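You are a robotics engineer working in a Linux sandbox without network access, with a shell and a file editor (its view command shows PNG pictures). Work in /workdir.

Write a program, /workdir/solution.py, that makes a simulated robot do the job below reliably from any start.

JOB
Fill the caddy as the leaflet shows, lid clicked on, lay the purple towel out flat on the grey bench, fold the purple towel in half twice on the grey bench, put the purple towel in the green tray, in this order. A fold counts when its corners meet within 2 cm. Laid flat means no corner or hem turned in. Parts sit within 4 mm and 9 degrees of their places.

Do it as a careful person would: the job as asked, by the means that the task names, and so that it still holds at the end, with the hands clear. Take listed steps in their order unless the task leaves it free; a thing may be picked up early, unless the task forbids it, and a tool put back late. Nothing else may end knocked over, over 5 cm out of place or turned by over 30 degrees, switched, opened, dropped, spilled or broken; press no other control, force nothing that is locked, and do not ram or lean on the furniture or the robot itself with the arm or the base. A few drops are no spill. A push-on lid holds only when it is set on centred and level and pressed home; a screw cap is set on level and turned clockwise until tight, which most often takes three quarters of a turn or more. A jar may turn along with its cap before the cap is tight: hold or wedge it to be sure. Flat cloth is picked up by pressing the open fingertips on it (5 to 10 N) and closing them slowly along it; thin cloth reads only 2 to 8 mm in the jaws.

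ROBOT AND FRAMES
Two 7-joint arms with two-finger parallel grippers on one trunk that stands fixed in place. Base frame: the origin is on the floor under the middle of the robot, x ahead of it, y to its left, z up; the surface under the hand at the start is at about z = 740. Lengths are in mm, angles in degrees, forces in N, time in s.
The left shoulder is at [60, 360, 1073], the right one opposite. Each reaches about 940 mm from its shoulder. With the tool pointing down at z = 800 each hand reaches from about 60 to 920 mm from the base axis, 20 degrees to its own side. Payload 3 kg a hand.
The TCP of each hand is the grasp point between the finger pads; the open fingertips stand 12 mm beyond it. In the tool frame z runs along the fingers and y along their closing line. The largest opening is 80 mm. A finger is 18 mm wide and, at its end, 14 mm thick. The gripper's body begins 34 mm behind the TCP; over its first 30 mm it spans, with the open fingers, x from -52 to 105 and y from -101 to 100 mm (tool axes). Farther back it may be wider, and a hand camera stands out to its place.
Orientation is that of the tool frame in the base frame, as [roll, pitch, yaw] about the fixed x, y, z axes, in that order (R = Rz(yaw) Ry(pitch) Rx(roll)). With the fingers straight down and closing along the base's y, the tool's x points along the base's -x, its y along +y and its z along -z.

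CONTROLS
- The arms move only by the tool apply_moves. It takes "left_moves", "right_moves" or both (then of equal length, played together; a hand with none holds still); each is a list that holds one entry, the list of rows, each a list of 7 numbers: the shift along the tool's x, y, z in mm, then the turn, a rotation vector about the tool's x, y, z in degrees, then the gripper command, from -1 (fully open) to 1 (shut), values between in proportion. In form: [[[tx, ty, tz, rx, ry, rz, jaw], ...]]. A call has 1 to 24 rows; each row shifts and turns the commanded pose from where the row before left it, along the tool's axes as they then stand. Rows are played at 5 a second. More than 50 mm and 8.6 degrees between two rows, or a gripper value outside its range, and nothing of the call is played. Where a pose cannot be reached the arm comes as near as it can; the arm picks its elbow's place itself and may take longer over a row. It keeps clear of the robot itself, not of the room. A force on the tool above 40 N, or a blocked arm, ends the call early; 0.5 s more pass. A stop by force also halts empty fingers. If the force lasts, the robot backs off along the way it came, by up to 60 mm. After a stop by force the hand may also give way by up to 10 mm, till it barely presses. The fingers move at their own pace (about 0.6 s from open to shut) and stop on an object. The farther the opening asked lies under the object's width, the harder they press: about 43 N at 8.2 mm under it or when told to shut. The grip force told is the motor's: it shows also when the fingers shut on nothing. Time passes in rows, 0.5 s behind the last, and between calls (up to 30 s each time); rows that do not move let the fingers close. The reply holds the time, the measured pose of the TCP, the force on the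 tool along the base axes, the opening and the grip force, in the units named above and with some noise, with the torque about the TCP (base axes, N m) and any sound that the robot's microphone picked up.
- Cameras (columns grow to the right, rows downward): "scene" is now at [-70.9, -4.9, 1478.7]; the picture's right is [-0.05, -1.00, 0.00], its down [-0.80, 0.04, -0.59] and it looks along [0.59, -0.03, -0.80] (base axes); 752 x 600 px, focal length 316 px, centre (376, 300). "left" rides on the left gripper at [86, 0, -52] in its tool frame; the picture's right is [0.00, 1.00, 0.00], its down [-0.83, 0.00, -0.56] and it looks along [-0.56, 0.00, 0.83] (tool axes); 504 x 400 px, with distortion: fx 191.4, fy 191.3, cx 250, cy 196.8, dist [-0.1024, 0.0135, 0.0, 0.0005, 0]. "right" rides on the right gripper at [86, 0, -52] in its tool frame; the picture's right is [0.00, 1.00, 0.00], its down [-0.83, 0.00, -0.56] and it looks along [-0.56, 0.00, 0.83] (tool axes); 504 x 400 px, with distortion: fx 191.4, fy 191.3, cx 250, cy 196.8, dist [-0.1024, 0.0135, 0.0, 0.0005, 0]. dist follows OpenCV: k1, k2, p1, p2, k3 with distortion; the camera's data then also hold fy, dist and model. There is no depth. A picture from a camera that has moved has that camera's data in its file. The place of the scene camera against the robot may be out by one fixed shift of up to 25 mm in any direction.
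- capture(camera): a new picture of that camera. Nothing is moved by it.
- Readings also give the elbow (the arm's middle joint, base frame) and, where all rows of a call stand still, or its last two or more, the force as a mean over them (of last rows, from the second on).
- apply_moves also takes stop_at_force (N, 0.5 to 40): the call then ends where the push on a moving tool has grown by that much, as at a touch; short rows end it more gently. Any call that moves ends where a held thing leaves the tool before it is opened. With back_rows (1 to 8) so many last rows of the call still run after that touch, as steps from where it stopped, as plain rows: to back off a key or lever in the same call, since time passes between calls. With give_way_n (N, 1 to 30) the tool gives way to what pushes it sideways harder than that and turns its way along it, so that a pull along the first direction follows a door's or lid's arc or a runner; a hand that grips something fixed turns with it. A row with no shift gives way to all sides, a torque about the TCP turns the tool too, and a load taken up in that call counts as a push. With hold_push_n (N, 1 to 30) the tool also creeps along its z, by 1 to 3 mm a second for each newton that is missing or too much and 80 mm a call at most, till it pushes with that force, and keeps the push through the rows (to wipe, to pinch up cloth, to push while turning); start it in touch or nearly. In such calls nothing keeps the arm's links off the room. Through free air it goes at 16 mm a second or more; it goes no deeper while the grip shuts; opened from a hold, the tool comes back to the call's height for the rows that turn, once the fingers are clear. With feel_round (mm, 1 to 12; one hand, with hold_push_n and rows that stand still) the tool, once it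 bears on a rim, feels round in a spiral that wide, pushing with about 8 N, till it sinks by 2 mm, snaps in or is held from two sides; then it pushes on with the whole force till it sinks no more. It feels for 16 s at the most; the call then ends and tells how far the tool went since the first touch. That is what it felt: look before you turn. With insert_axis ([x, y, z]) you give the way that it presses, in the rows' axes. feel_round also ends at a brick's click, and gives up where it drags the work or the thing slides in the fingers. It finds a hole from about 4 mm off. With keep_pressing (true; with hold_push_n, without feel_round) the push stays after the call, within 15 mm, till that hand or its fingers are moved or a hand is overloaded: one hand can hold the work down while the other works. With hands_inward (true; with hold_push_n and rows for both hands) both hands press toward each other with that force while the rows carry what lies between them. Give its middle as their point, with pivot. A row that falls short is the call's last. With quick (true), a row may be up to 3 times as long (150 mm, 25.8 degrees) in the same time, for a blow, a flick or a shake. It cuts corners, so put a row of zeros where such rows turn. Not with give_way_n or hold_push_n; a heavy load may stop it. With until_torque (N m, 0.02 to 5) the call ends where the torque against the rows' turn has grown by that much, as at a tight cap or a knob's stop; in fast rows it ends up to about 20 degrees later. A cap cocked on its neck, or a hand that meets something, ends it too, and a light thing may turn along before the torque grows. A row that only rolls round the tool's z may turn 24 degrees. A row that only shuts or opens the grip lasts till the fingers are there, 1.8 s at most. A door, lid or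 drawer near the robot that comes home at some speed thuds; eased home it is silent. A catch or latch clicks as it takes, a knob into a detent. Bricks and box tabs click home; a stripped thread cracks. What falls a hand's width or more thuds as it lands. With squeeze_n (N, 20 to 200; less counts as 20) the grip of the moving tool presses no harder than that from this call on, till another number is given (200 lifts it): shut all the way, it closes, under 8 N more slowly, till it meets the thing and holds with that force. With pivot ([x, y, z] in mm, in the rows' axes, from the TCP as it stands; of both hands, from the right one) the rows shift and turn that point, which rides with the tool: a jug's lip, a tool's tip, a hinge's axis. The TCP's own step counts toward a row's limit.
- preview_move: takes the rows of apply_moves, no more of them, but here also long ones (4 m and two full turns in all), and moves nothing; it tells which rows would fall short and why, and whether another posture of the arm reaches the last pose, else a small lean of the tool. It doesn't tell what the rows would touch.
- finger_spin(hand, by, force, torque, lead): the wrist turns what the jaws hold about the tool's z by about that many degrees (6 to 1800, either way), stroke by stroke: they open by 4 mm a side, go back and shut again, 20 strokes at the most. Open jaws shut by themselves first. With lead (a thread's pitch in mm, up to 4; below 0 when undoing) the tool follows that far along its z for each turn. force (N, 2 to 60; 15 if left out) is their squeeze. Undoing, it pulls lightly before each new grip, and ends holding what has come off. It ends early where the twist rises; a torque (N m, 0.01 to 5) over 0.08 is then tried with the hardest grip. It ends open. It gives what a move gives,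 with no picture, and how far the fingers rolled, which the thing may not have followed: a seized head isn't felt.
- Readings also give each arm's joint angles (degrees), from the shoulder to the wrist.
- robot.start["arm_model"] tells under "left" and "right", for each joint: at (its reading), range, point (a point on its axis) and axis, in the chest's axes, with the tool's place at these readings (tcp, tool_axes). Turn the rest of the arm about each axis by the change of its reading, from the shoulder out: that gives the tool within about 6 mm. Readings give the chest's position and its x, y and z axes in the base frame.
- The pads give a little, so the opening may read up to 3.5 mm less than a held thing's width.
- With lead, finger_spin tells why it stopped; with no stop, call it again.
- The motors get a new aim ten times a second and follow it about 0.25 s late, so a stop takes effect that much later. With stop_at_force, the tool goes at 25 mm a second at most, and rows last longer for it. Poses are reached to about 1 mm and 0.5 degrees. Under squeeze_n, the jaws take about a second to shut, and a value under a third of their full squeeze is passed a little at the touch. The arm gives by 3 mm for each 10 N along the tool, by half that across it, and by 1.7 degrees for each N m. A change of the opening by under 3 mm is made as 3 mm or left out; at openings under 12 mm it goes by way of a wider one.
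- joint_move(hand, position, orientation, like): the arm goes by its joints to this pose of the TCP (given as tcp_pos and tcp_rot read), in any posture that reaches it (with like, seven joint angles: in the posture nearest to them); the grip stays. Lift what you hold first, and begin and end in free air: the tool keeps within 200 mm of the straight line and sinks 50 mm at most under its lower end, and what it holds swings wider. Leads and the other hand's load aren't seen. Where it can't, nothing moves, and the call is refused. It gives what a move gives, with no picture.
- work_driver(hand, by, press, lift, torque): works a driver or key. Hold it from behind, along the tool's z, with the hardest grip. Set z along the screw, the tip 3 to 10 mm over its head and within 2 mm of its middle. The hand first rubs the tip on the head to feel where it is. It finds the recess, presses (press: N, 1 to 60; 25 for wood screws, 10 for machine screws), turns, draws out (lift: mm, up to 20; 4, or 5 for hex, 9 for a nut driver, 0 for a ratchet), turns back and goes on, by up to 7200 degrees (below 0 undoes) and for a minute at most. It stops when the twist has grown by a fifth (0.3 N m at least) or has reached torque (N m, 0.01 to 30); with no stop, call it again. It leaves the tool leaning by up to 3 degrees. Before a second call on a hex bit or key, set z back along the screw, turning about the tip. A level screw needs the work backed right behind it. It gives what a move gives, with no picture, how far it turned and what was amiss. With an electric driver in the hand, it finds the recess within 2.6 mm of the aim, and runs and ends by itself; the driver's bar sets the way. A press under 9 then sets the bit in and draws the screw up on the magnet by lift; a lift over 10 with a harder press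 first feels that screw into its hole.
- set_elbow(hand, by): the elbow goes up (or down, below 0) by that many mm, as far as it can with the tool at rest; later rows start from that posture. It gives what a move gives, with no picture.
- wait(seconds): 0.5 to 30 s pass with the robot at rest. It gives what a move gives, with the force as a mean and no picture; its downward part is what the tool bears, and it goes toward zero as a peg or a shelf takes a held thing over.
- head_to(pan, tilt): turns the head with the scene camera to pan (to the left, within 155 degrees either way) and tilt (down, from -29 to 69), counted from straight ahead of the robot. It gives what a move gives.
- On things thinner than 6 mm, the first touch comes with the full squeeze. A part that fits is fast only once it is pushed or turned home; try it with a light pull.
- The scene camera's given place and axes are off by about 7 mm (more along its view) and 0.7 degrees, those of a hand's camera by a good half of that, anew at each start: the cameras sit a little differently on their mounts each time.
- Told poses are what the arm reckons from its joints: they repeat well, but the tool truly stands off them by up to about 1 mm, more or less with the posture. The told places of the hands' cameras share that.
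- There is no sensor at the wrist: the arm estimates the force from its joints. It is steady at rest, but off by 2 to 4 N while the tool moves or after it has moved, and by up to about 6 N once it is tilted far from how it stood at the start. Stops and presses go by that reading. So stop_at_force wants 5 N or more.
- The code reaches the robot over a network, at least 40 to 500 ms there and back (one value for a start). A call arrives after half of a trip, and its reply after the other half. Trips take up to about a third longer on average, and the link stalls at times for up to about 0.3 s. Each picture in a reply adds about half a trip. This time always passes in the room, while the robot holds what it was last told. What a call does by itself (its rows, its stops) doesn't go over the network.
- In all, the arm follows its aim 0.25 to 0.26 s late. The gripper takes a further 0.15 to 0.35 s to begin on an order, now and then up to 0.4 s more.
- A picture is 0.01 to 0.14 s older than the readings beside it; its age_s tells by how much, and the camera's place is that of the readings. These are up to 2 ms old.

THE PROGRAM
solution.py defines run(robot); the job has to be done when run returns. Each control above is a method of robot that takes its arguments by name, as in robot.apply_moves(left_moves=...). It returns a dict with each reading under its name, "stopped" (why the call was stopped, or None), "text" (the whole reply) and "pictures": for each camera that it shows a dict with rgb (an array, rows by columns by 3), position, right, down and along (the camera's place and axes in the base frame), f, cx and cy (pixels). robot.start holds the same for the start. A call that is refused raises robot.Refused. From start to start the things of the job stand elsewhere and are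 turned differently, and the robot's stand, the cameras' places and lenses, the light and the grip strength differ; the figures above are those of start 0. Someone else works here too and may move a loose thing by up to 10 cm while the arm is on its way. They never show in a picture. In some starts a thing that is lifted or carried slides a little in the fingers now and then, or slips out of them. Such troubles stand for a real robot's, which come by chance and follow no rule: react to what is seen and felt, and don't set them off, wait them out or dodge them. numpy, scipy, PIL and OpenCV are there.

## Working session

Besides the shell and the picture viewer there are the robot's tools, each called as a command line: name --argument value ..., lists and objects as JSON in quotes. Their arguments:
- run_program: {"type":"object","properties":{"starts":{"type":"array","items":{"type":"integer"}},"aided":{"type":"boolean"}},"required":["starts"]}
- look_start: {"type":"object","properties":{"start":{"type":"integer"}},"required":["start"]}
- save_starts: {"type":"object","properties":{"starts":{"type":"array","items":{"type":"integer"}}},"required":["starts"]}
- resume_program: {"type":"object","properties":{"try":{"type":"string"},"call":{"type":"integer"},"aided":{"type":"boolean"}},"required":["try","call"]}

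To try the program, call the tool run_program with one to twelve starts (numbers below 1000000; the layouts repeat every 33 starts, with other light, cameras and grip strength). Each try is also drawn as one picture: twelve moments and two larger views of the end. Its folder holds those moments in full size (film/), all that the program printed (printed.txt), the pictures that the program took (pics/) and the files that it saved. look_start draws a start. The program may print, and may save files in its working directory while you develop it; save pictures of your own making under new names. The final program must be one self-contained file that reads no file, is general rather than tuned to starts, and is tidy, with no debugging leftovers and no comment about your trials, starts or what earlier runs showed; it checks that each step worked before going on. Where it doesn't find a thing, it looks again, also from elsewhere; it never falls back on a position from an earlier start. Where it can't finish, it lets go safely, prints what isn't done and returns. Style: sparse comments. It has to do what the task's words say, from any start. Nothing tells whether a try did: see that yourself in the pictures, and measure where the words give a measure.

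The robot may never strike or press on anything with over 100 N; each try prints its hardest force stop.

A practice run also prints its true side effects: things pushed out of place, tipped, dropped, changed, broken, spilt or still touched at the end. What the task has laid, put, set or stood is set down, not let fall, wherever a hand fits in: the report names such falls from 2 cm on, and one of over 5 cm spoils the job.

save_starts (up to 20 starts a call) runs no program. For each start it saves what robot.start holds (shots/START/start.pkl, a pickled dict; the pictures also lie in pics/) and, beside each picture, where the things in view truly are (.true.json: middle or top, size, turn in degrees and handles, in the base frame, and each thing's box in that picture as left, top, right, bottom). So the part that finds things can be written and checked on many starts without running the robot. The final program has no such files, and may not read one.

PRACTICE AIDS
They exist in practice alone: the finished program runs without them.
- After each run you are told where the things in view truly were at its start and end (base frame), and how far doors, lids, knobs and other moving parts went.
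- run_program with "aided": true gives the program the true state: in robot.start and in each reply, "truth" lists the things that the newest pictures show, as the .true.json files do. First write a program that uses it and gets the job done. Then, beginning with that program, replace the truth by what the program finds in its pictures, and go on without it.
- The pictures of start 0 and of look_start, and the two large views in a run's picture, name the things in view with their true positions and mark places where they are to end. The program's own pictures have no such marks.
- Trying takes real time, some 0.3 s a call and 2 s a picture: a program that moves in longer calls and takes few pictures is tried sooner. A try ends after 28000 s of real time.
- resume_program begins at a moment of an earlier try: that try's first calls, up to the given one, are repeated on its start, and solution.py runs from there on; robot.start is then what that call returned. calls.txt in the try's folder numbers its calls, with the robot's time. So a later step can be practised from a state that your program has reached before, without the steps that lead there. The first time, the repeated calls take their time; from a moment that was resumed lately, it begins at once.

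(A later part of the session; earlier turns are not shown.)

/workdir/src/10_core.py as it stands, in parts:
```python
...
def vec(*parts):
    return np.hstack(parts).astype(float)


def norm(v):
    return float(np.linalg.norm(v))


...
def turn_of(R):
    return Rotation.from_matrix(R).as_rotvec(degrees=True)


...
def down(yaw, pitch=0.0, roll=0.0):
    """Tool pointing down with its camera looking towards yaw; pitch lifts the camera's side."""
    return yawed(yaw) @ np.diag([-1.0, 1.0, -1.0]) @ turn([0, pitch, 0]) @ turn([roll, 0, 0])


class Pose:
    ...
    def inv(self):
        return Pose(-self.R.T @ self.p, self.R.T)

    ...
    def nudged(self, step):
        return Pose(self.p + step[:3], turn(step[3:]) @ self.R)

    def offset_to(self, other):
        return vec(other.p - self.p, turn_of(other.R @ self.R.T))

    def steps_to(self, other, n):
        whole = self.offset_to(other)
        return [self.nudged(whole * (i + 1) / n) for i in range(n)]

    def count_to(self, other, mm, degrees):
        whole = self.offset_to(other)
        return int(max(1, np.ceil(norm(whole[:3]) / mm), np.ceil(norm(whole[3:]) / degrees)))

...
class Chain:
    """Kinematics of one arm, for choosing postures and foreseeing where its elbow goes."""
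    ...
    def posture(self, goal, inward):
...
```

```bash
cd /workdir && cat dev/lib1.py dev/t5.py dev/cam.py dev/last.py dev/mont.py
```

```text
import time, pickle
import numpy as np, cv2
from scipy.spatial.transform import Rotation as Rot
T0 = time.time()
def Rz(a): return Rot.from_euler('z', a, degrees=True).as_matrix()
def Ry(a): return Rot.from_euler('y', a, degrees=True).as_matrix()
def Rx(a): return Rot.from_euler('x', a, degrees=True).as_matrix()
def down(yaw, pitch=0., roll=0.):
    return Rz(yaw) @ np.diag([-1., 1, -1]) @ Ry(pitch) @ Rx(roll)
def jaw_of(mm): return 1-mm/40.
def truth(r, name):
    for t in r.get('truth', []):
        if t['name'] == name: return t
L, R_ = 'left', 'right'
class Bot:
    def __init__(s, robot):
        s.r = robot; s.last = robot.start; s.log = []
        if 'left_tcp_pos' not in s.last: s.last = robot.wait(seconds=0.5)
        s.jaw = {h: (jaw_of(s.last[h+'_finger_gap']) if s.last[h+'_grasp_force'] < 5 else 1.) for h in (L, R_)}
        s.jaw = {h: float(np.clip(j, -1, 1)) for h, j in s.jaw.items()}
        s.cmd = {h: s.pose(h) for h in (L, R_)}
        s.n = 0
    def pose(s, h):
        return np.array(s.last[h+'_tcp_pos'], float), Rot.from_euler('xyz', s.last[h+'_tcp_rot'], degrees=True).as_matrix()
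    def sync(s, *hs):
        for h in hs: s.cmd[h] = s.pose(h)
    def call(s, name, **kw):
        r = getattr(s.r, name)(**kw); s.n += 1
        if 'left_tcp_pos' in r: s.last = r
        for l in r['text'].split('\n'):
            if not l.startswith(('t:', 'left_', 'right_', 'chest', 'head pan', 'taken', 'hardest', 'stops so')) and 'joints allow' not in l: print('   !', l)
        return r
    def path(s, tag, paths, step=45, turn=8, **kw):
        hs = list(paths); rows = {h: [] for h in hs}
        for k in range(len(paths[hs[0]])):
            n = 1
            for h in hs:
                p, R = paths[h][k][:2]; p0, R0 = s.cmd[h]
                n = max(n, int(np.ceil(np.linalg.norm(np.array(p)-p0)/step)), int(np.ceil(np.degrees(Rot.from_matrix(R0.T@R).magnitude())/turn)))
            for h in hs:
                p, R = paths[h][k][:2]; p0, R0 = s.cmd[h]; p = np.array(p, float)
                j0 = s.jaw[h]; j1 = jaw_of(paths[h][k][2]) if len(paths[h][k]) > 2 else j0
                rv = Rot.from_matrix(R0.T @ R).as_rotvec()
                for i in range(n):
                    Ri = R0 @ Rot.from_rotvec(rv*i/n).as_matrix()
                    rows[h].append([*map(float, Ri.T @ (p-p0)/n), *map(float, np.degrees(rv)/n), float(j0+(j1-j0)*(i+1)/n)])
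                s.cmd[h] = (p, R); s.jaw[h] = j1
        for i in range(0, len(rows[hs[0]]), 24):
            r = s.call('apply_moves', **{h+'_moves': [rows[h][i:i+24]] for h in hs}, **kw)
            if r['stopped']:
                s.sync(*hs); break
        s.brief(tag, hs)
        return r
    def go(s, tag, tg, **kw): return s.path(tag, {h: [v] for h, v in tg.items()}, **kw)
    def still(s, tag, hands, jaws, **kw):
        for h in hands: s.jaw[h] = jaws[-1]
        r = s.call('apply_moves', **{h+'_moves': [[[0,0,0,0,0,0,float(j)] for j in jaws]] for h in hands}, **kw)
        s.brief(tag, hands)
        return r
    def brief(s, tag, hs):
        r = s.last
        print('#%d' % s.n, tag, 't=%.1f' % r['t'], r['stopped'] or '', *['| %s p%s e%s f%s gap %.1f gf %.0f' % (h[0], r[h+'_tcp_pos'], np.round(s.pose(h)[0]-s.cmd[h][0], 1).tolist(), r[h+'_wrist_force'], r[h+'_finger_gap'], r[h+'_grasp_force']) for h in hs], 'real %.0f' % (time.time()-T0), flush=True)
    def snap(s, cam, tag=''):
        r = s.call('capture', camera=cam)
        s.log.append((tag, cam, dict(r), {k: v for k, v in s.last.items() if k != 'pictures'}))
        return r
    def tw(s, tag, cam='scene'):
        t = truth(s.snap(cam, tag), 'purple towel')
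        print('#%d' % s.n, '  TOWEL', tag, t and (np.array(t['own_corners']).astype(int).tolist(), t['lies_open'], t['top_z']), flush=True)
        return t and np.array(t['own_corners'])
    def save(s, name='log.pkl'):
        pickle.dump(s.log, open(name, 'wb'))
    def pinch(s, hs, force=7, n=10):
        for h in hs:
            j = s.jaw[h]
            s.still('pinch', [h], [j]*4+np.linspace(j, 1, n+1)[1:].tolist()+[1], hold_push_n=force)
            s.sync(h); s.cmd[h][0][2] -= 0.3*force
def unit(v): return np.array(v, float)/np.linalg.norm(v)
def pinch2(s, hs, force=7, n=14, pre=5):
    rows = {}
    for h in hs:
        j = s.jaw[h]
        js = [j]*pre+np.linspace(j, 1, n+1)[1:].tolist()+[1, 1]
        rows[h+'_moves'] = [[[0.1*(-1)**i, 0, 0, 0, 0, 0, float(x)] for i, x in enumerate(js)]]
        s.jaw[h] = 1.
    s.call('apply_moves', hold_push_n=force, **rows)
    s.brief('pinch', hs)
    for h in hs:
        s.sync(h); s.cmd[h][0][2] -= 0.3*force
Bot.pinch2 = pinch2
def run(robot):
    b = Bot(robot)
    c = b.tw('start')[:, :2]
    u = unit(c[0]+c[1]-c[2]-c[3]); v = np.array([-u[1], u[0]])
    pr, pl = (c[1]+c[2])/2+28*v, (c[0]+c[3])/2-28*v
    Rr, Rl = down(-80), down(-90)
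    Rr = down(-88)
    b.path('above', {R_: [([*pr, 900], Rr, 50), ([*pr, 759], Rr)], L: [([*pl, 900], Rl, 50), ([*pl, 759], Rl)]})
    b.pinch2([R_, L], force=7)
    c = b.tw('pinched')[:, :2]
    if min(b.last['left_finger_gap'], b.last['right_finger_gap']) < 1: return
    way = [(0, 800), (50, 925), (90, 925)]
    b.path('up', {R_: [([*(pr+u*f), z], Rr) for f, z in way], L: [([*(pl+u*f), z], Rl) for f, z in way]}, step=25)
    b.tw('hang'); b.snap('left')
    way = [(50, 885), (0, 845), (-70, 780), (-100, 764)]
    b.path('lay', {R_: [([*(pr+u*f), z], Rr) for f, z in way], L: [([*(pl+u*f), z], Rl) for f, z in way]}, step=18)
    b.tw('down'); b.snap('left')
    qr, ql = pr-100*u, pl-100*u
    b.path('off', {R_: [([*qr, 766], Rr, 30), ([*(qr-5*u), 820], Rr), ([500, -260, 950], down(0))],
                   L: [([*ql, 766], Rl, 30), ([*(ql-5*u), 820], Rl), ([450, 100, 950], down(0))]}, step=30)
    c = b.tw('off')[:, :2]; b.snap('left')
    p = c.mean(0) - 62*u
    R2 = down(np.degrees(np.arctan2(u[1], u[0])))
    b.path('above2', {L: [([*p, 850], R2, 80), ([*p, 763], R2)]})
    b.pinch2([L], force=8, n=17)
    c = b.tw('pinched')[:, :2]; b.snap('left')
    way = [(0, 800), (-20, 895), (-50, 895)]
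    b.path('up', {L: [([*(p+v*f), z], R2) for f, z in way]}, step=25)
    b.tw('hang'); b.snap('left')
    way = [(-20, 862), (20, 830), (70, 785), (90, 772)]
    b.path('lay', {L: [([*(p+v*f), z], R2) for f, z in way]}, step=18)
    b.tw('down'); b.snap('left')
    q = p+90*v
    b.path('off', {L: [([*q, 774], R2, 50), ([*(q+10*v), 830], R2), ([430, 50, 900], R2)]}, step=30)
    b.tw('off'); b.snap('left')
    b.save()
import numpy as np, cv2
def project(pic, X):
    X=np.asarray(X,float); d=X-pic['position']
    x,y,z=d@pic['right'],d@pic['down'],d@pic['along']
    z=np.maximum(z,1e-3); x=x/z;y=y/z
    if 'dist' in pic:
        k1,k2,p1,p2,k3=pic['dist']; r2=x*x+y*y; g=1+k1*r2+k2*r2*r2+k3*r2**3
        x,y=x*g+2*p1*x*y+p2*(r2+2*x*x),y*g+p1*(r2+2*y*y)+2*p2*x*y
    return np.stack([pic['f']*x+pic['cx'],pic.get('fy',pic['f'])*y+pic['cy']],-1)
def ortho(pic,x0,x1,y0,y1,z,res):
    xs=np.arange(x1,x0,-res); ys=np.arange(y1,y0,-res)
    X=np.stack(np.broadcast_arrays(xs[:,None],ys[None,:],z),-1)
    uv=project(pic,X).astype(np.float32)
    return cv2.remap(pic['rgb'],uv[...,0],uv[...,1],cv2.INTER_CUBIC)
import glob,cv2,numpy as np,sys
d=sorted(glob.glob('runs/*'))[-1]
skip=int(sys.argv[1]) if len(sys.argv)>1 else 0
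fs=[f for f in sorted(glob.glob(d+'/pics/*.png')) if '/000_' not in f][skip:]
ims=[]
for f in fs:
    im=cv2.imread(f)
    if 'scene' in f: im=cv2.resize(im[140:380,215:517],(504,400),interpolation=cv2.INTER_CUBIC)
    cv2.putText(im,f.split('/')[-1][:-4],(5,390),0,.7,(0,255,255),2); ims.append(im)
while len(ims)%4: ims.append(ims[0]*0)
cv2.imwrite('pics/a.png',cv2.resize(np.vstack([np.hstack(ims[i:i+4]) for i in range(0,len(ims),4)]),None,fx=.7,fy=.7,interpolation=cv2.INTER_AREA))
print(d)
import sys,cv2,numpy as np
out,scale,cols=sys.argv[1],float(sys.argv[2]),int(sys.argv[3])
ims=[]
for f in sys.argv[4:]:
    im=cv2.imread(f)
    im=cv2.resize(im,None,fx=scale,fy=scale,interpolation=cv2.INTER_CUBIC if scale>1 else cv2.INTER_AREA)
    cv2.putText(im,f.split('/')[-1][:-4],(5,im.shape[0]-8),0,0.5,(0,255,255),1)
    ims.append(im)
h=max(i.shape[0] for i in ims); w=max(i.shape[1] for i in ims)
ims=[cv2.copyMakeBorder(i,0,h-i.shape[0],0,w-i.shape[1],0) for i in ims]
while len(ims)%cols: ims.append(ims[0]*0)
cv2.imwrite(out,np.vstack([np.hstack(ims[i:i+cols]) for i in range(0,len(ims),cols)]))
```

```bash
cd /workdir && ls start0/pics shots/0 shots/0/pics runs/004_start1 runs/004_start1/pics && python3 -c "
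import pickle
t=pickle.load(open('truth.pkl','rb'))
for k,v in t[1].items(): print(k, v)
"; cat dev/t2.py
```

```text
runs/004_start1:
calls.txt
film
film.png
log.pkl
pics
printed.txt
solution.py

runs/004_start1/pics:
000_left.json
000_left.png
000_right.json
000_right.png
000_scene.json
000_scene.png
002_right.json
002_right.png
003_left.json
003_left.png
005_right.json
005_right.png
007_right.json
007_right.png
010_right.json
010_right.png
012_right.json
012_right.png
014_right.json
014_right.png
017_right.json
017_right.png
019_right.json
019_right.png
020_left.json
020_left.png

shots/0:
pics
start.pkl

shots/0/pics:
000_left.json
000_left.png
000_left.true.json
000_right.json
000_right.png
000_right.true.json
000_scene.json
000_scene.png
000_scene.true.json

start0/pics:
000_left.json
000_left.png
000_right.json
000_right.png
000_scene.json
000_scene.png
hand cream jar {'name': 'hand cream jar', 'centre': [460.0, -186.0, 765.0], 'size': [40.0, 40.0, 35.0], 'yaw': -140.0, 'tilt': 0, 'foot_top_z': [748.0, 783.0], 'box': [417, 195, 434, 214]}
nail oil bottle {'name': 'nail oil bottle', 'centre': [390.0, -272.0, 781.0], 'size': [25.0, 25.0, 66.0], 'yaw': 7.0, 'tilt': 0, 'foot_top_z': [748.0, 814.0], 'box': [458, 176, 472, 204]}
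sanding block {'name': 'sanding block', 'centre': [296.0, -214.0, 760.0], 'size': [70.0, 24.0, 24.0], 'yaw': -22.0, 'tilt': 0, 'foot_top_z': [748.0, 772.0], 'box': [479, 205, 509, 229]}
nail file {'name': 'nail file', 'centre': [316.0, -275.0, 805.0], 'size': [18.0, 4.0, 110.0], 'yaw': -90.0, 'tilt': 2, 'foot_top_z': [750.0, 860.0], 'box': [492, 165, 502, 202]}
cuticle stick {'name': 'cuticle stick', 'centre': [317.0, -312.0, 805.0], 'size': [5.0, 5.0, 110.0], 'yaw': -90.0, 'tilt': 3, 'foot_top_z': [750.0, 860.0], 'box': [497, 160, 505, 193]}
dotting pen {'name': 'dotting pen', 'centre': [318.0, -352.0, 806.0], 'size': [8.0, 8.0, 111.0], 'yaw': -90.0, 'tilt': 0, 'foot_top_z': [750.0, 861.0], 'box': [501, 152, 509, 186]}
dusting brush {'name': 'dusting brush', 'centre': [474.0, -287.0, 787.0], 'size': [34.0, 34.0, 78.0], 'yaw': 163.0, 'tilt': 0, 'foot_top_z': [748.0, 826.0], 'box': [430, 161, 444, 192]}
cream jar lid {'name': 'cream jar lid', 'centre': [388.0, -213.0, 754.0], 'size': [42.0, 42.0, 12.0], 'yaw': -90.0, 'tilt': 0, 'foot_top_z': [748.0, 760.0], 'box': [448, 204, 466, 217]}
purple towel {'name': 'purple towel', 'centre': [444.0, 48.0, 754.0], 'corners': [[325.0, 146.0, 743.0], [390.0, -109.0, 743.0], [557.0, -28.0, 746.0], [489.0, 153.0, 758.0]], 'top_z': 782.0, 'own_corners': [[460.0, 60.0, 743.0], [557.0, -28.0, 746.0], [390.0, -109.0, 743.0], [325.0, 146.0, 743.0]], 'lies_open': 0.48, 'box': [344, 233, 452, 309]}
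grey bench_top {'name': 'grey bench', 'top': [648.0, 52.0, 740.0], 'size': [1190.0, 790.0], 'yaw': -90.0}
green tray_top {'name': 'green tray', 'top': [421.0, 373.0, 744.0], 'size': [204.0, 244.0], 'yaw': -103.0}
wooden caddy {'name': 'wooden caddy', 'centre': [558.0, -253.0, 762.0], 'size': [210.0, 100.0, 28.0], 'yaw': -90.0, 'tilt': 0, 'foot_top_z': [748.0, 776.0], 'box': [365, 158, 432, 212]}
caddy work board {'name': 'caddy work board', 'centre': [453.0, -253.0, 755.0], 'size': [240.0, 330.0, 30.0], 'yaw': -90.0, 'tilt': 0, 'foot_top_z': [740.0, 770.0], 'box': [358, 175, 515, 242]}
caddy leaflet {'name': 'caddy leaflet', 'centre': [795.0, 15.0, 873.0], 'size': [420.0, 193.0, 265.0], 'yaw': -105.0, 'tilt': 0, 'foot_top_z': [740.0, 1005.0], 'box': [148, 81, 353, 276]}
green tray {'name': 'green tray', 'centre': [421.0, 373.0, 749.0], 'size': [210.0, 250.0, 18.0], 'yaw': -103.0, 'tilt': 0, 'foot_top_z': [740.0, 758.0], 'box': [233, 304, 415, 443]}
laundry bin {'name': 'laundry bin', 'centre': [801.0, -373.0, 770.0], 'size': [210.0, 240.0, 60.0], 'yaw': -70.0, 'tilt': 0, 'foot_top_z': [740.0, 800.0], 'box': [335, 119, 386, 172]}
def run(robot):
    b = Bot(robot)
    def tw(tag):
        r = b.snap('scene', tag); t = truth(r, 'purple towel'); print(tag, t and (t['own_corners'], t['lies_open'], t['top_z']), flush=True); return t
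    t = tw('start')
    c = np.array(t['own_corners'])
    pr = c[2][:2] + [0, 30]; pl = c[3][:2] + [22, -22]
    b.jaw = {'left': jaw_of(36), 'right': jaw_of(36)}
    b.go({'right': ([*pr, 950], down(90)), 'left': ([*pl, 950], down(-90))}, show=False); b.brief('above')
    b.go({'right': ([*pr, 765], down(90)), 'left': ([*pl, 765], down(-90))}, show=False); b.brief('low')
    b.snap('right'); b.snap('left')
    for h in ('right', 'left'):
        b.still([h], [b.jaw[h]]*6, hold_push_n=7); b.brief('press'); print(b.last['text'][-300:])
        b.still([h], np.linspace(b.jaw[h], 1, 10).tolist()+[1,1], hold_push_n=7); b.brief('pinch')
        b.snap(h)
    tw('pinched')
    b.go({'right': ([*pr, 850], down(90)), 'left': ([*pl, 850], down(-90))}, step=20, show=False); b.brief('up')
    tw('up')
    b.go({'right': ([450, -75, 1080], down(90)), 'left': ([450, 165, 1080], down(-90))}, step=25, show=False); b.brief('up')
    tw('hang'); b.snap('right'); b.snap('left')
    b.go({'right': ([620, -75, 1060], down(90)), 'left': ([620, 165, 1060], down(-90))}, step=25, show=False); b.brief('fw')
    tw('fw')
    b.go({'right': ([540, -75, 930], down(90)), 'left': ([540, 165, 930], down(-90))}, step=20, show=False); b.brief('l1')
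    tw('l1')
    b.go({'right': ([400, -75, 790], down(90)), 'left': ([400, 165, 790], down(-90))}, step=20, show=False); b.brief('l2')
    tw('l2')
    b.go({'right': ([330, -75, 762], down(90)), 'left': ([330, 165, 762], down(-90))}, step=20, show=False); b.brief('l3')
    tw('l3'); b.snap('right'); b.snap('left')
    b.still(['left', 'right'], [jaw_of(36)]*3)
    b.go({'right': ([330, -75, 900], down(90)), 'left': ([330, 165, 900], down(-90))}, step=20, show=False); b.brief('off')
    tw('off')
    b.go({'right': ([450, -300, 1050], down(0)), 'left': ([500, 50, 1000], down(0))}, show=False); b.brief('look')
    b.snap('left')
    b.save()
```

View /workdir/start0/pics/000_scene.png

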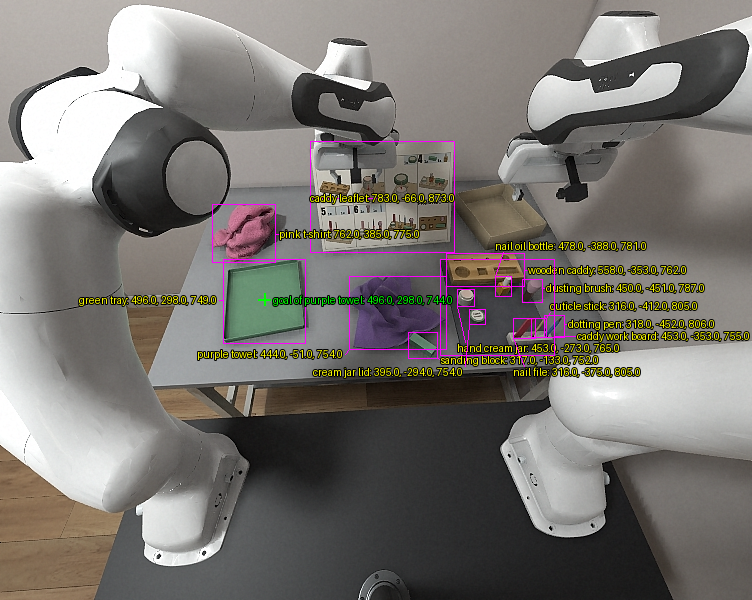

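```bash
cd /workdir && python3 dev/mont.py pics/a.png 1 3 runs/004_start1/pics/0{02_right,05_right,07_right,10_right,12_right,14_right,17_right,19_right,03_left}.png && python3 - <<'E'
import pickle,numpy as np
L=pickle.load(open('runs/004_start1/log.pkl','rb'))
for e in L:
    print(e[0],e[1],e[3].get('right_tcp_pos'),e[3].get('right_tcp_rot'))
E
```

```text
over right [499.5, -253.8, 1000.4] [-179.9, -0.2, -179.9]
over left [499.5, -253.8, 1000.4] [-179.9, -0.2, -179.9]
c0 right [560.8, -252.7, 899.7] [179.8, 0.0, -179.9]
c1 right [599.2, -253.3, 850.6] [-179.9, 0.3, 179.5]
pins right [401.5, -301.1, 929.8] [179.9, 0.0, -179.8]
pins2 right [349.7, -311.8, 900.6] [179.8, -0.2, -179.9]
pins3 right [317.8, -312.2, 899.4] [-179.7, -0.5, -89.8]
pins4 right [312.7, -312.0, 900.4] [-180.0, -0.3, -66.4]
c2 right [519.6, -254.4, 899.8] [179.8, 0.0, -90.2]
towel left [519.6, -254.4, 899.8] [179.8, 0.0, -90.2]
```

View /workdir/pics/a.png

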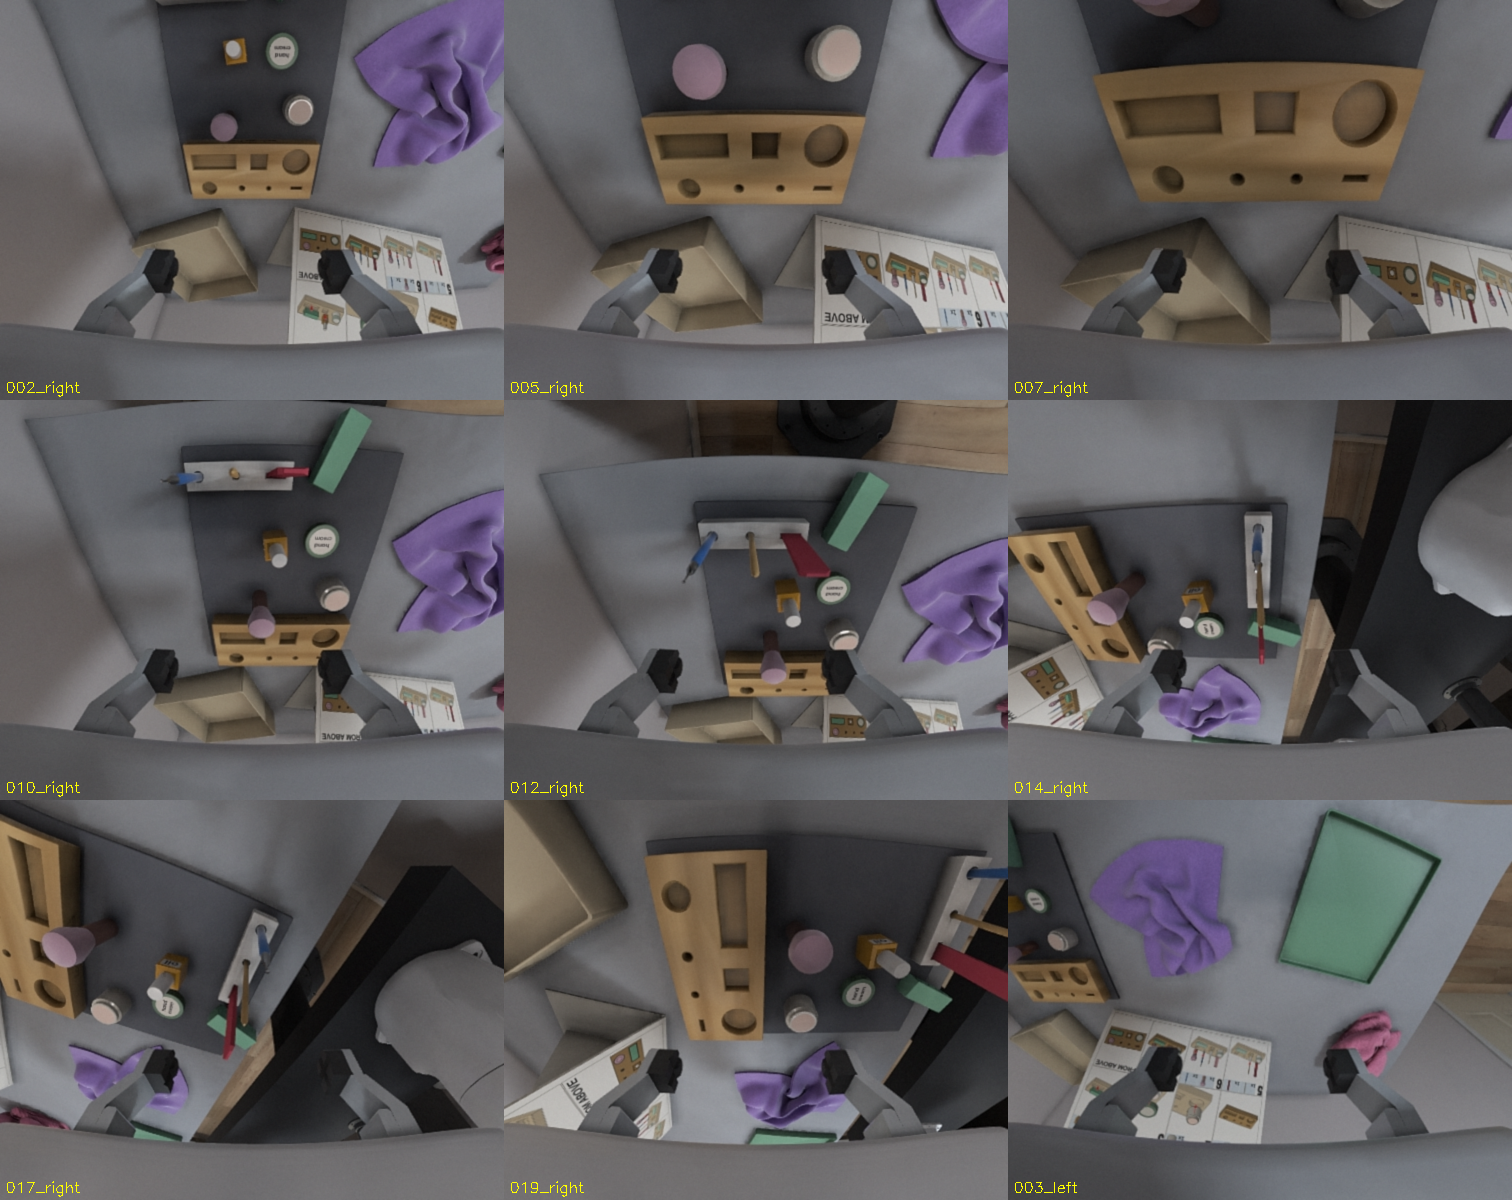

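```bash
cd /workdir && cat > src/20_rig.py <<'E'


class Hand:
    def __init__(self, rig, name):
        self.rig, self.name = rig, name
        self.chain = rig.chains[name]
        self.aim = self.pose
        self.opening = 80.0 if self.gap > 78 else self.gap if self.grip < 5 else 0.0
        self.mount = np.zeros(6)

    def reading(self, key):
        return np.array(self.rig.state[f"{self.name}_{key}"], float)

    @property
    def pose(self):
        return Pose(self.reading("tcp_pos"), Rotation.from_euler("xyz", self.reading("tcp_rot"), degrees=True).as_matrix())

    @property
    def gap(self):
        return float(self.reading("finger_gap"))

    @property
    def grip(self):
        return float(self.reading("grasp_force"))

    @property
    def force(self):
        return self.reading("wrist_force")

    @property
    def joints(self):
        return self.reading("joint angles")

    def move(self, *stations, **options):
        return self.rig.move({self: stations}, **options)

    def jaws(self, *openings, **options):
        return self.rig.move({self: [(self.aim, opening) for opening in openings]}, **options)

    def settle(self, goal, within=0.35):
        for _ in range(3):
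            error = self.pose.offset_to(goal)
            if norm(error[:3]) < within and norm(error[3:]) < within:
                break
            self.move(self.aim.nudged(error))

    def swing(self, goal, like):
        rotation = Rotation.from_matrix(goal.R).as_euler("xyz", degrees=True)
        reply = self.rig.call("joint_move", hand=self.name, position=goal.p.tolist(), orientation=rotation.tolist(), like=like.tolist())
        self.aim = self.pose if reply["stopped"] else goal
        return reply


class Rig:
    def __init__(self, robot):
        self.robot, self.state = robot, robot.start
        chest = np.array(self.state["chest position"], float)
        self.chains = {name: Chain(self.state["arm_model"][name], chest) for name in ("left", "right")}
        self.left, self.right = Hand(self, "left"), Hand(self, "right")

    def call(self, control, **arguments):
        reply = getattr(self.robot, control)(**arguments)
        if "left_tcp_pos" in reply:
            self.state = reply
        return reply

    def move(self, ways, mm=45.0, degrees=8.0, **options):
        """Leads hands through stations in step; a station is a pose, or a pose and an opening."""
        plans = {hand: [(hand.aim, hand.opening)] for hand in ways}
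        for stations in zip(*ways.values()):
            goals = [s if isinstance(s, tuple) else (s, plans[hand][-1][1]) for hand, s in zip(ways, stations)]
            count = max(plans[hand][-1][0].count_to(goal[0], mm, degrees) for hand, goal in zip(ways, goals))
            for plan, (pose, opening) in zip(plans.values(), goals):
                plan += zip(plan[-1][0].steps_to(pose, count), np.linspace(plan[-1][1], opening, count + 1)[1:])
        heard = ""
        for first in range(0, len(plan) - 1, 24):
            rows = {}
            for hand, plan in plans.items():
                part = plan[first:first + 25]
                steps = [(before.inv() * after, opening) for (before, _), (after, opening) in zip(part, part[1:])]
                rows[f"{hand.name}_moves"] = [[vec(s.p, turn_of(s.R), np.clip(1 - opening / 40, -1, 1)).round(4).tolist() for s, opening in steps]]
                hand.aim, hand.opening = part[-1]
            reply = self.call("apply_moves", **rows, **options)
            heard += reply["text"]
            for hand in ways:
                if reply["stopped"]:
                    hand.aim = hand.pose
                elif "hold_push_n" in options:
                    hand.aim = Pose(hand.pose([0, 0, 0.3 * options["hold_push_n"]]), hand.aim.R)
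            if reply["stopped"]:
                break
        return dict(reply, text=heard)
E
cat > dev/aid.py <<'E'


# ---- dev aids
import time, pickle
T0 = time.time()
LOG = []
TAG = ['']
_call = Rig.call
SKIP = ('t:', 'left_', 'right_', 'chest', 'head pan', 'taken', 'hardest', 'stops so')
def _traced(self, control, **kw):
    try:
        r = _call(self, control, **kw)
    except Exception as e:
        print('   REFUSED', control, e, flush=True); raise
    self.n = getattr(self, 'n', 0) + 1
    if control == 'capture':
        LOG.append((TAG[0], kw['camera'], dict(r), {k: v for k, v in self.state.items() if k not in ('pictures', 'arm_model')}))
        return r
    if not VERBOSE[0]: return r
    hs = [h for h in ('left', 'right') if h + '_moves' in kw or kw.get('hand') == h]
    opts = {k: v for k, v in kw.items() if not k.endswith('_moves') and k not in ('hand', 'position', 'orientation', 'like')}
    s = self.state
    print('#%d' % self.n, TAG[0], control[:5], opts or '', 't=%.1f' % s['t'], ('STOP ' + str(r['stopped'])) if r.get('stopped') else '',
          *['| %s p%s f%s gap %.1f gf %.0f' % (h[0], s[h + '_tcp_pos'], s[h + '_wrist_force'], s[h + '_finger_gap'], s[h + '_grasp_force']) for h in hs], 'real %.0f' % (time.time() - T0), flush=True)
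    for l in r['text'].split('\n'):
        if l.strip() and not l.startswith(SKIP) and 'joints allow' not in l: print('   !', l[:300], flush=True)
    return r
VERBOSE = [True]
Rig.call = _traced
def tag(t): TAG[0] = t
def truth(r, name):
    for t in r.get('truth', []):
        if t['name'] == name and ('centre' in t or 'box' in t): return t
def save_log(name='log.pkl'): pickle.dump(LOG, open(name, 'wb'))
_init = Rig.__init__
def _resume_init(self, robot):
    if 'left_tcp_pos' not in robot.start or 'arm_model' not in robot.start:
        st = dict(robot.wait(seconds=0.5)); st['arm_model'] = pickle.loads(bytes.fromhex(ARM_MODEL)); robot.start = st
    _init(self, robot)
Rig.__init__ = _resume_init
E
python3 - <<'E'
import pickle
s=pickle.load(open('/workdir/shots/0/start.pkl','rb'))
print(s.keys())
open('/workdir/dev/aid.py','a').write("ARM_MODEL = '%s'\n"%pickle.dumps(s['arm_model'],2).hex())
print(s['arm_model']['right'])
E
cat > dev/e1.py <<'E'
def run(robot):
    rig = Rig(robot); L, R = rig.left, rig.right
    things = {t['name']: t for t in robot.start['truth']}
    tag('look')
    g = Pose([500, -330, 1000], down(0))
    R.swing(g, R.chain.posture(g, 0)); print(R.joints, R.chain.posture(g, 0))
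    r = rig.call('capture', camera='right')
    by = truth(r, 'wooden caddy')['centre'][1]
    g = Pose([400, by, 960], down(0))
    R.move(g); rig.call('capture', camera='right')
    for x, y, z, yaw, pitch in [(590, 0, 900, 0, 0), (558, 20, 900, 80, 0), (558, -20, 900, -70, 0), (560, 0, 900, 0, 20)]:
        g = Pose([x, by + y, z], down(yaw, pitch))
        R.swing(g, R.chain.posture(g, 0)); print(R.joints, R.reading('elbow'))
        rig.call('capture', camera='right')
    tag('body')
    g = Pose([480, -200, 950], down(0)); R.swing(g, R.chain.posture(g, 0))
    g = Pose([480, 30, 990], down(-90, -50))
    q = L.chain.posture(g, 0); print(q)
    if q is None: L.move(g)
    else: L.swing(g, q)
    rig.call('capture', camera='left')
    R.move((Pose([480, -200, 950], down(90)), 30)); rig.call('capture', camera='left')
    R.move((Pose([480, -200, 950], down(90)), 80)); rig.call('capture', camera='left')
    save_log()
E
cat src/10_core.py src/20_rig.py dev/aid.py dev/e1.py > solution.py
```

```text
dict_keys(['stopped', 'text', 't', 'left_tcp_pos', 'left_tcp_rot', 'left_wrist_force', 'left_wrist_torque', 'left_finger_gap', 'left_grasp_force', 'left_joint angles', 'left_elbow', 'right_tcp_pos', 'right_tcp_rot', 'right_wrist_force', 'right_wrist_torque', 'right_finger_gap', 'right_grasp_force', 'right_joint angles', 'right_elbow', 'chest position', 'chest axes', 'head pan, tilt', 'pictures', 'arm_model'])
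{'at': [-0.71, -22.21, 0.13, 140.49, 0.06, 61.74, -0.6], 'range': [[-164.0, 164.0], [-99.0, 99.0], [-164.0, 164.0], [6.0, 174.0], [-164.0, 164.0], [-33.0, 179.0], [-209.0, 119.0]], 'point': [[60.0, -360.0, 0.0], [60.0, -360.0, 0.0], [-59.5, -358.5, 292.5], [16.9, -359.3, 323.7], [394.1, -363.2, 214.5], [394.1, -363.2, 214.5], [482.1, -364.2, 107.4]], 'axis': [[0.0, 0.0, 1.0], [0.0125, 0.9999, 0.0], [-0.3781, 0.0047, 0.9258], [0.0103, 0.9999, -0.0009], [0.8806, -0.0095, -0.4738], [0.0107, 0.9999, 0.0], [-0.0003, 0.0, -1.0]], 'slides': [False, False, False, False, False, False, False], 'tcp': [482.1, -364.2, 7.4], 'tool_axes': [[-1.0, 0.0003, 0.0003], [0.0003, 1.0, 0.0], [-0.0003, 0.0, -1.0]]}
```

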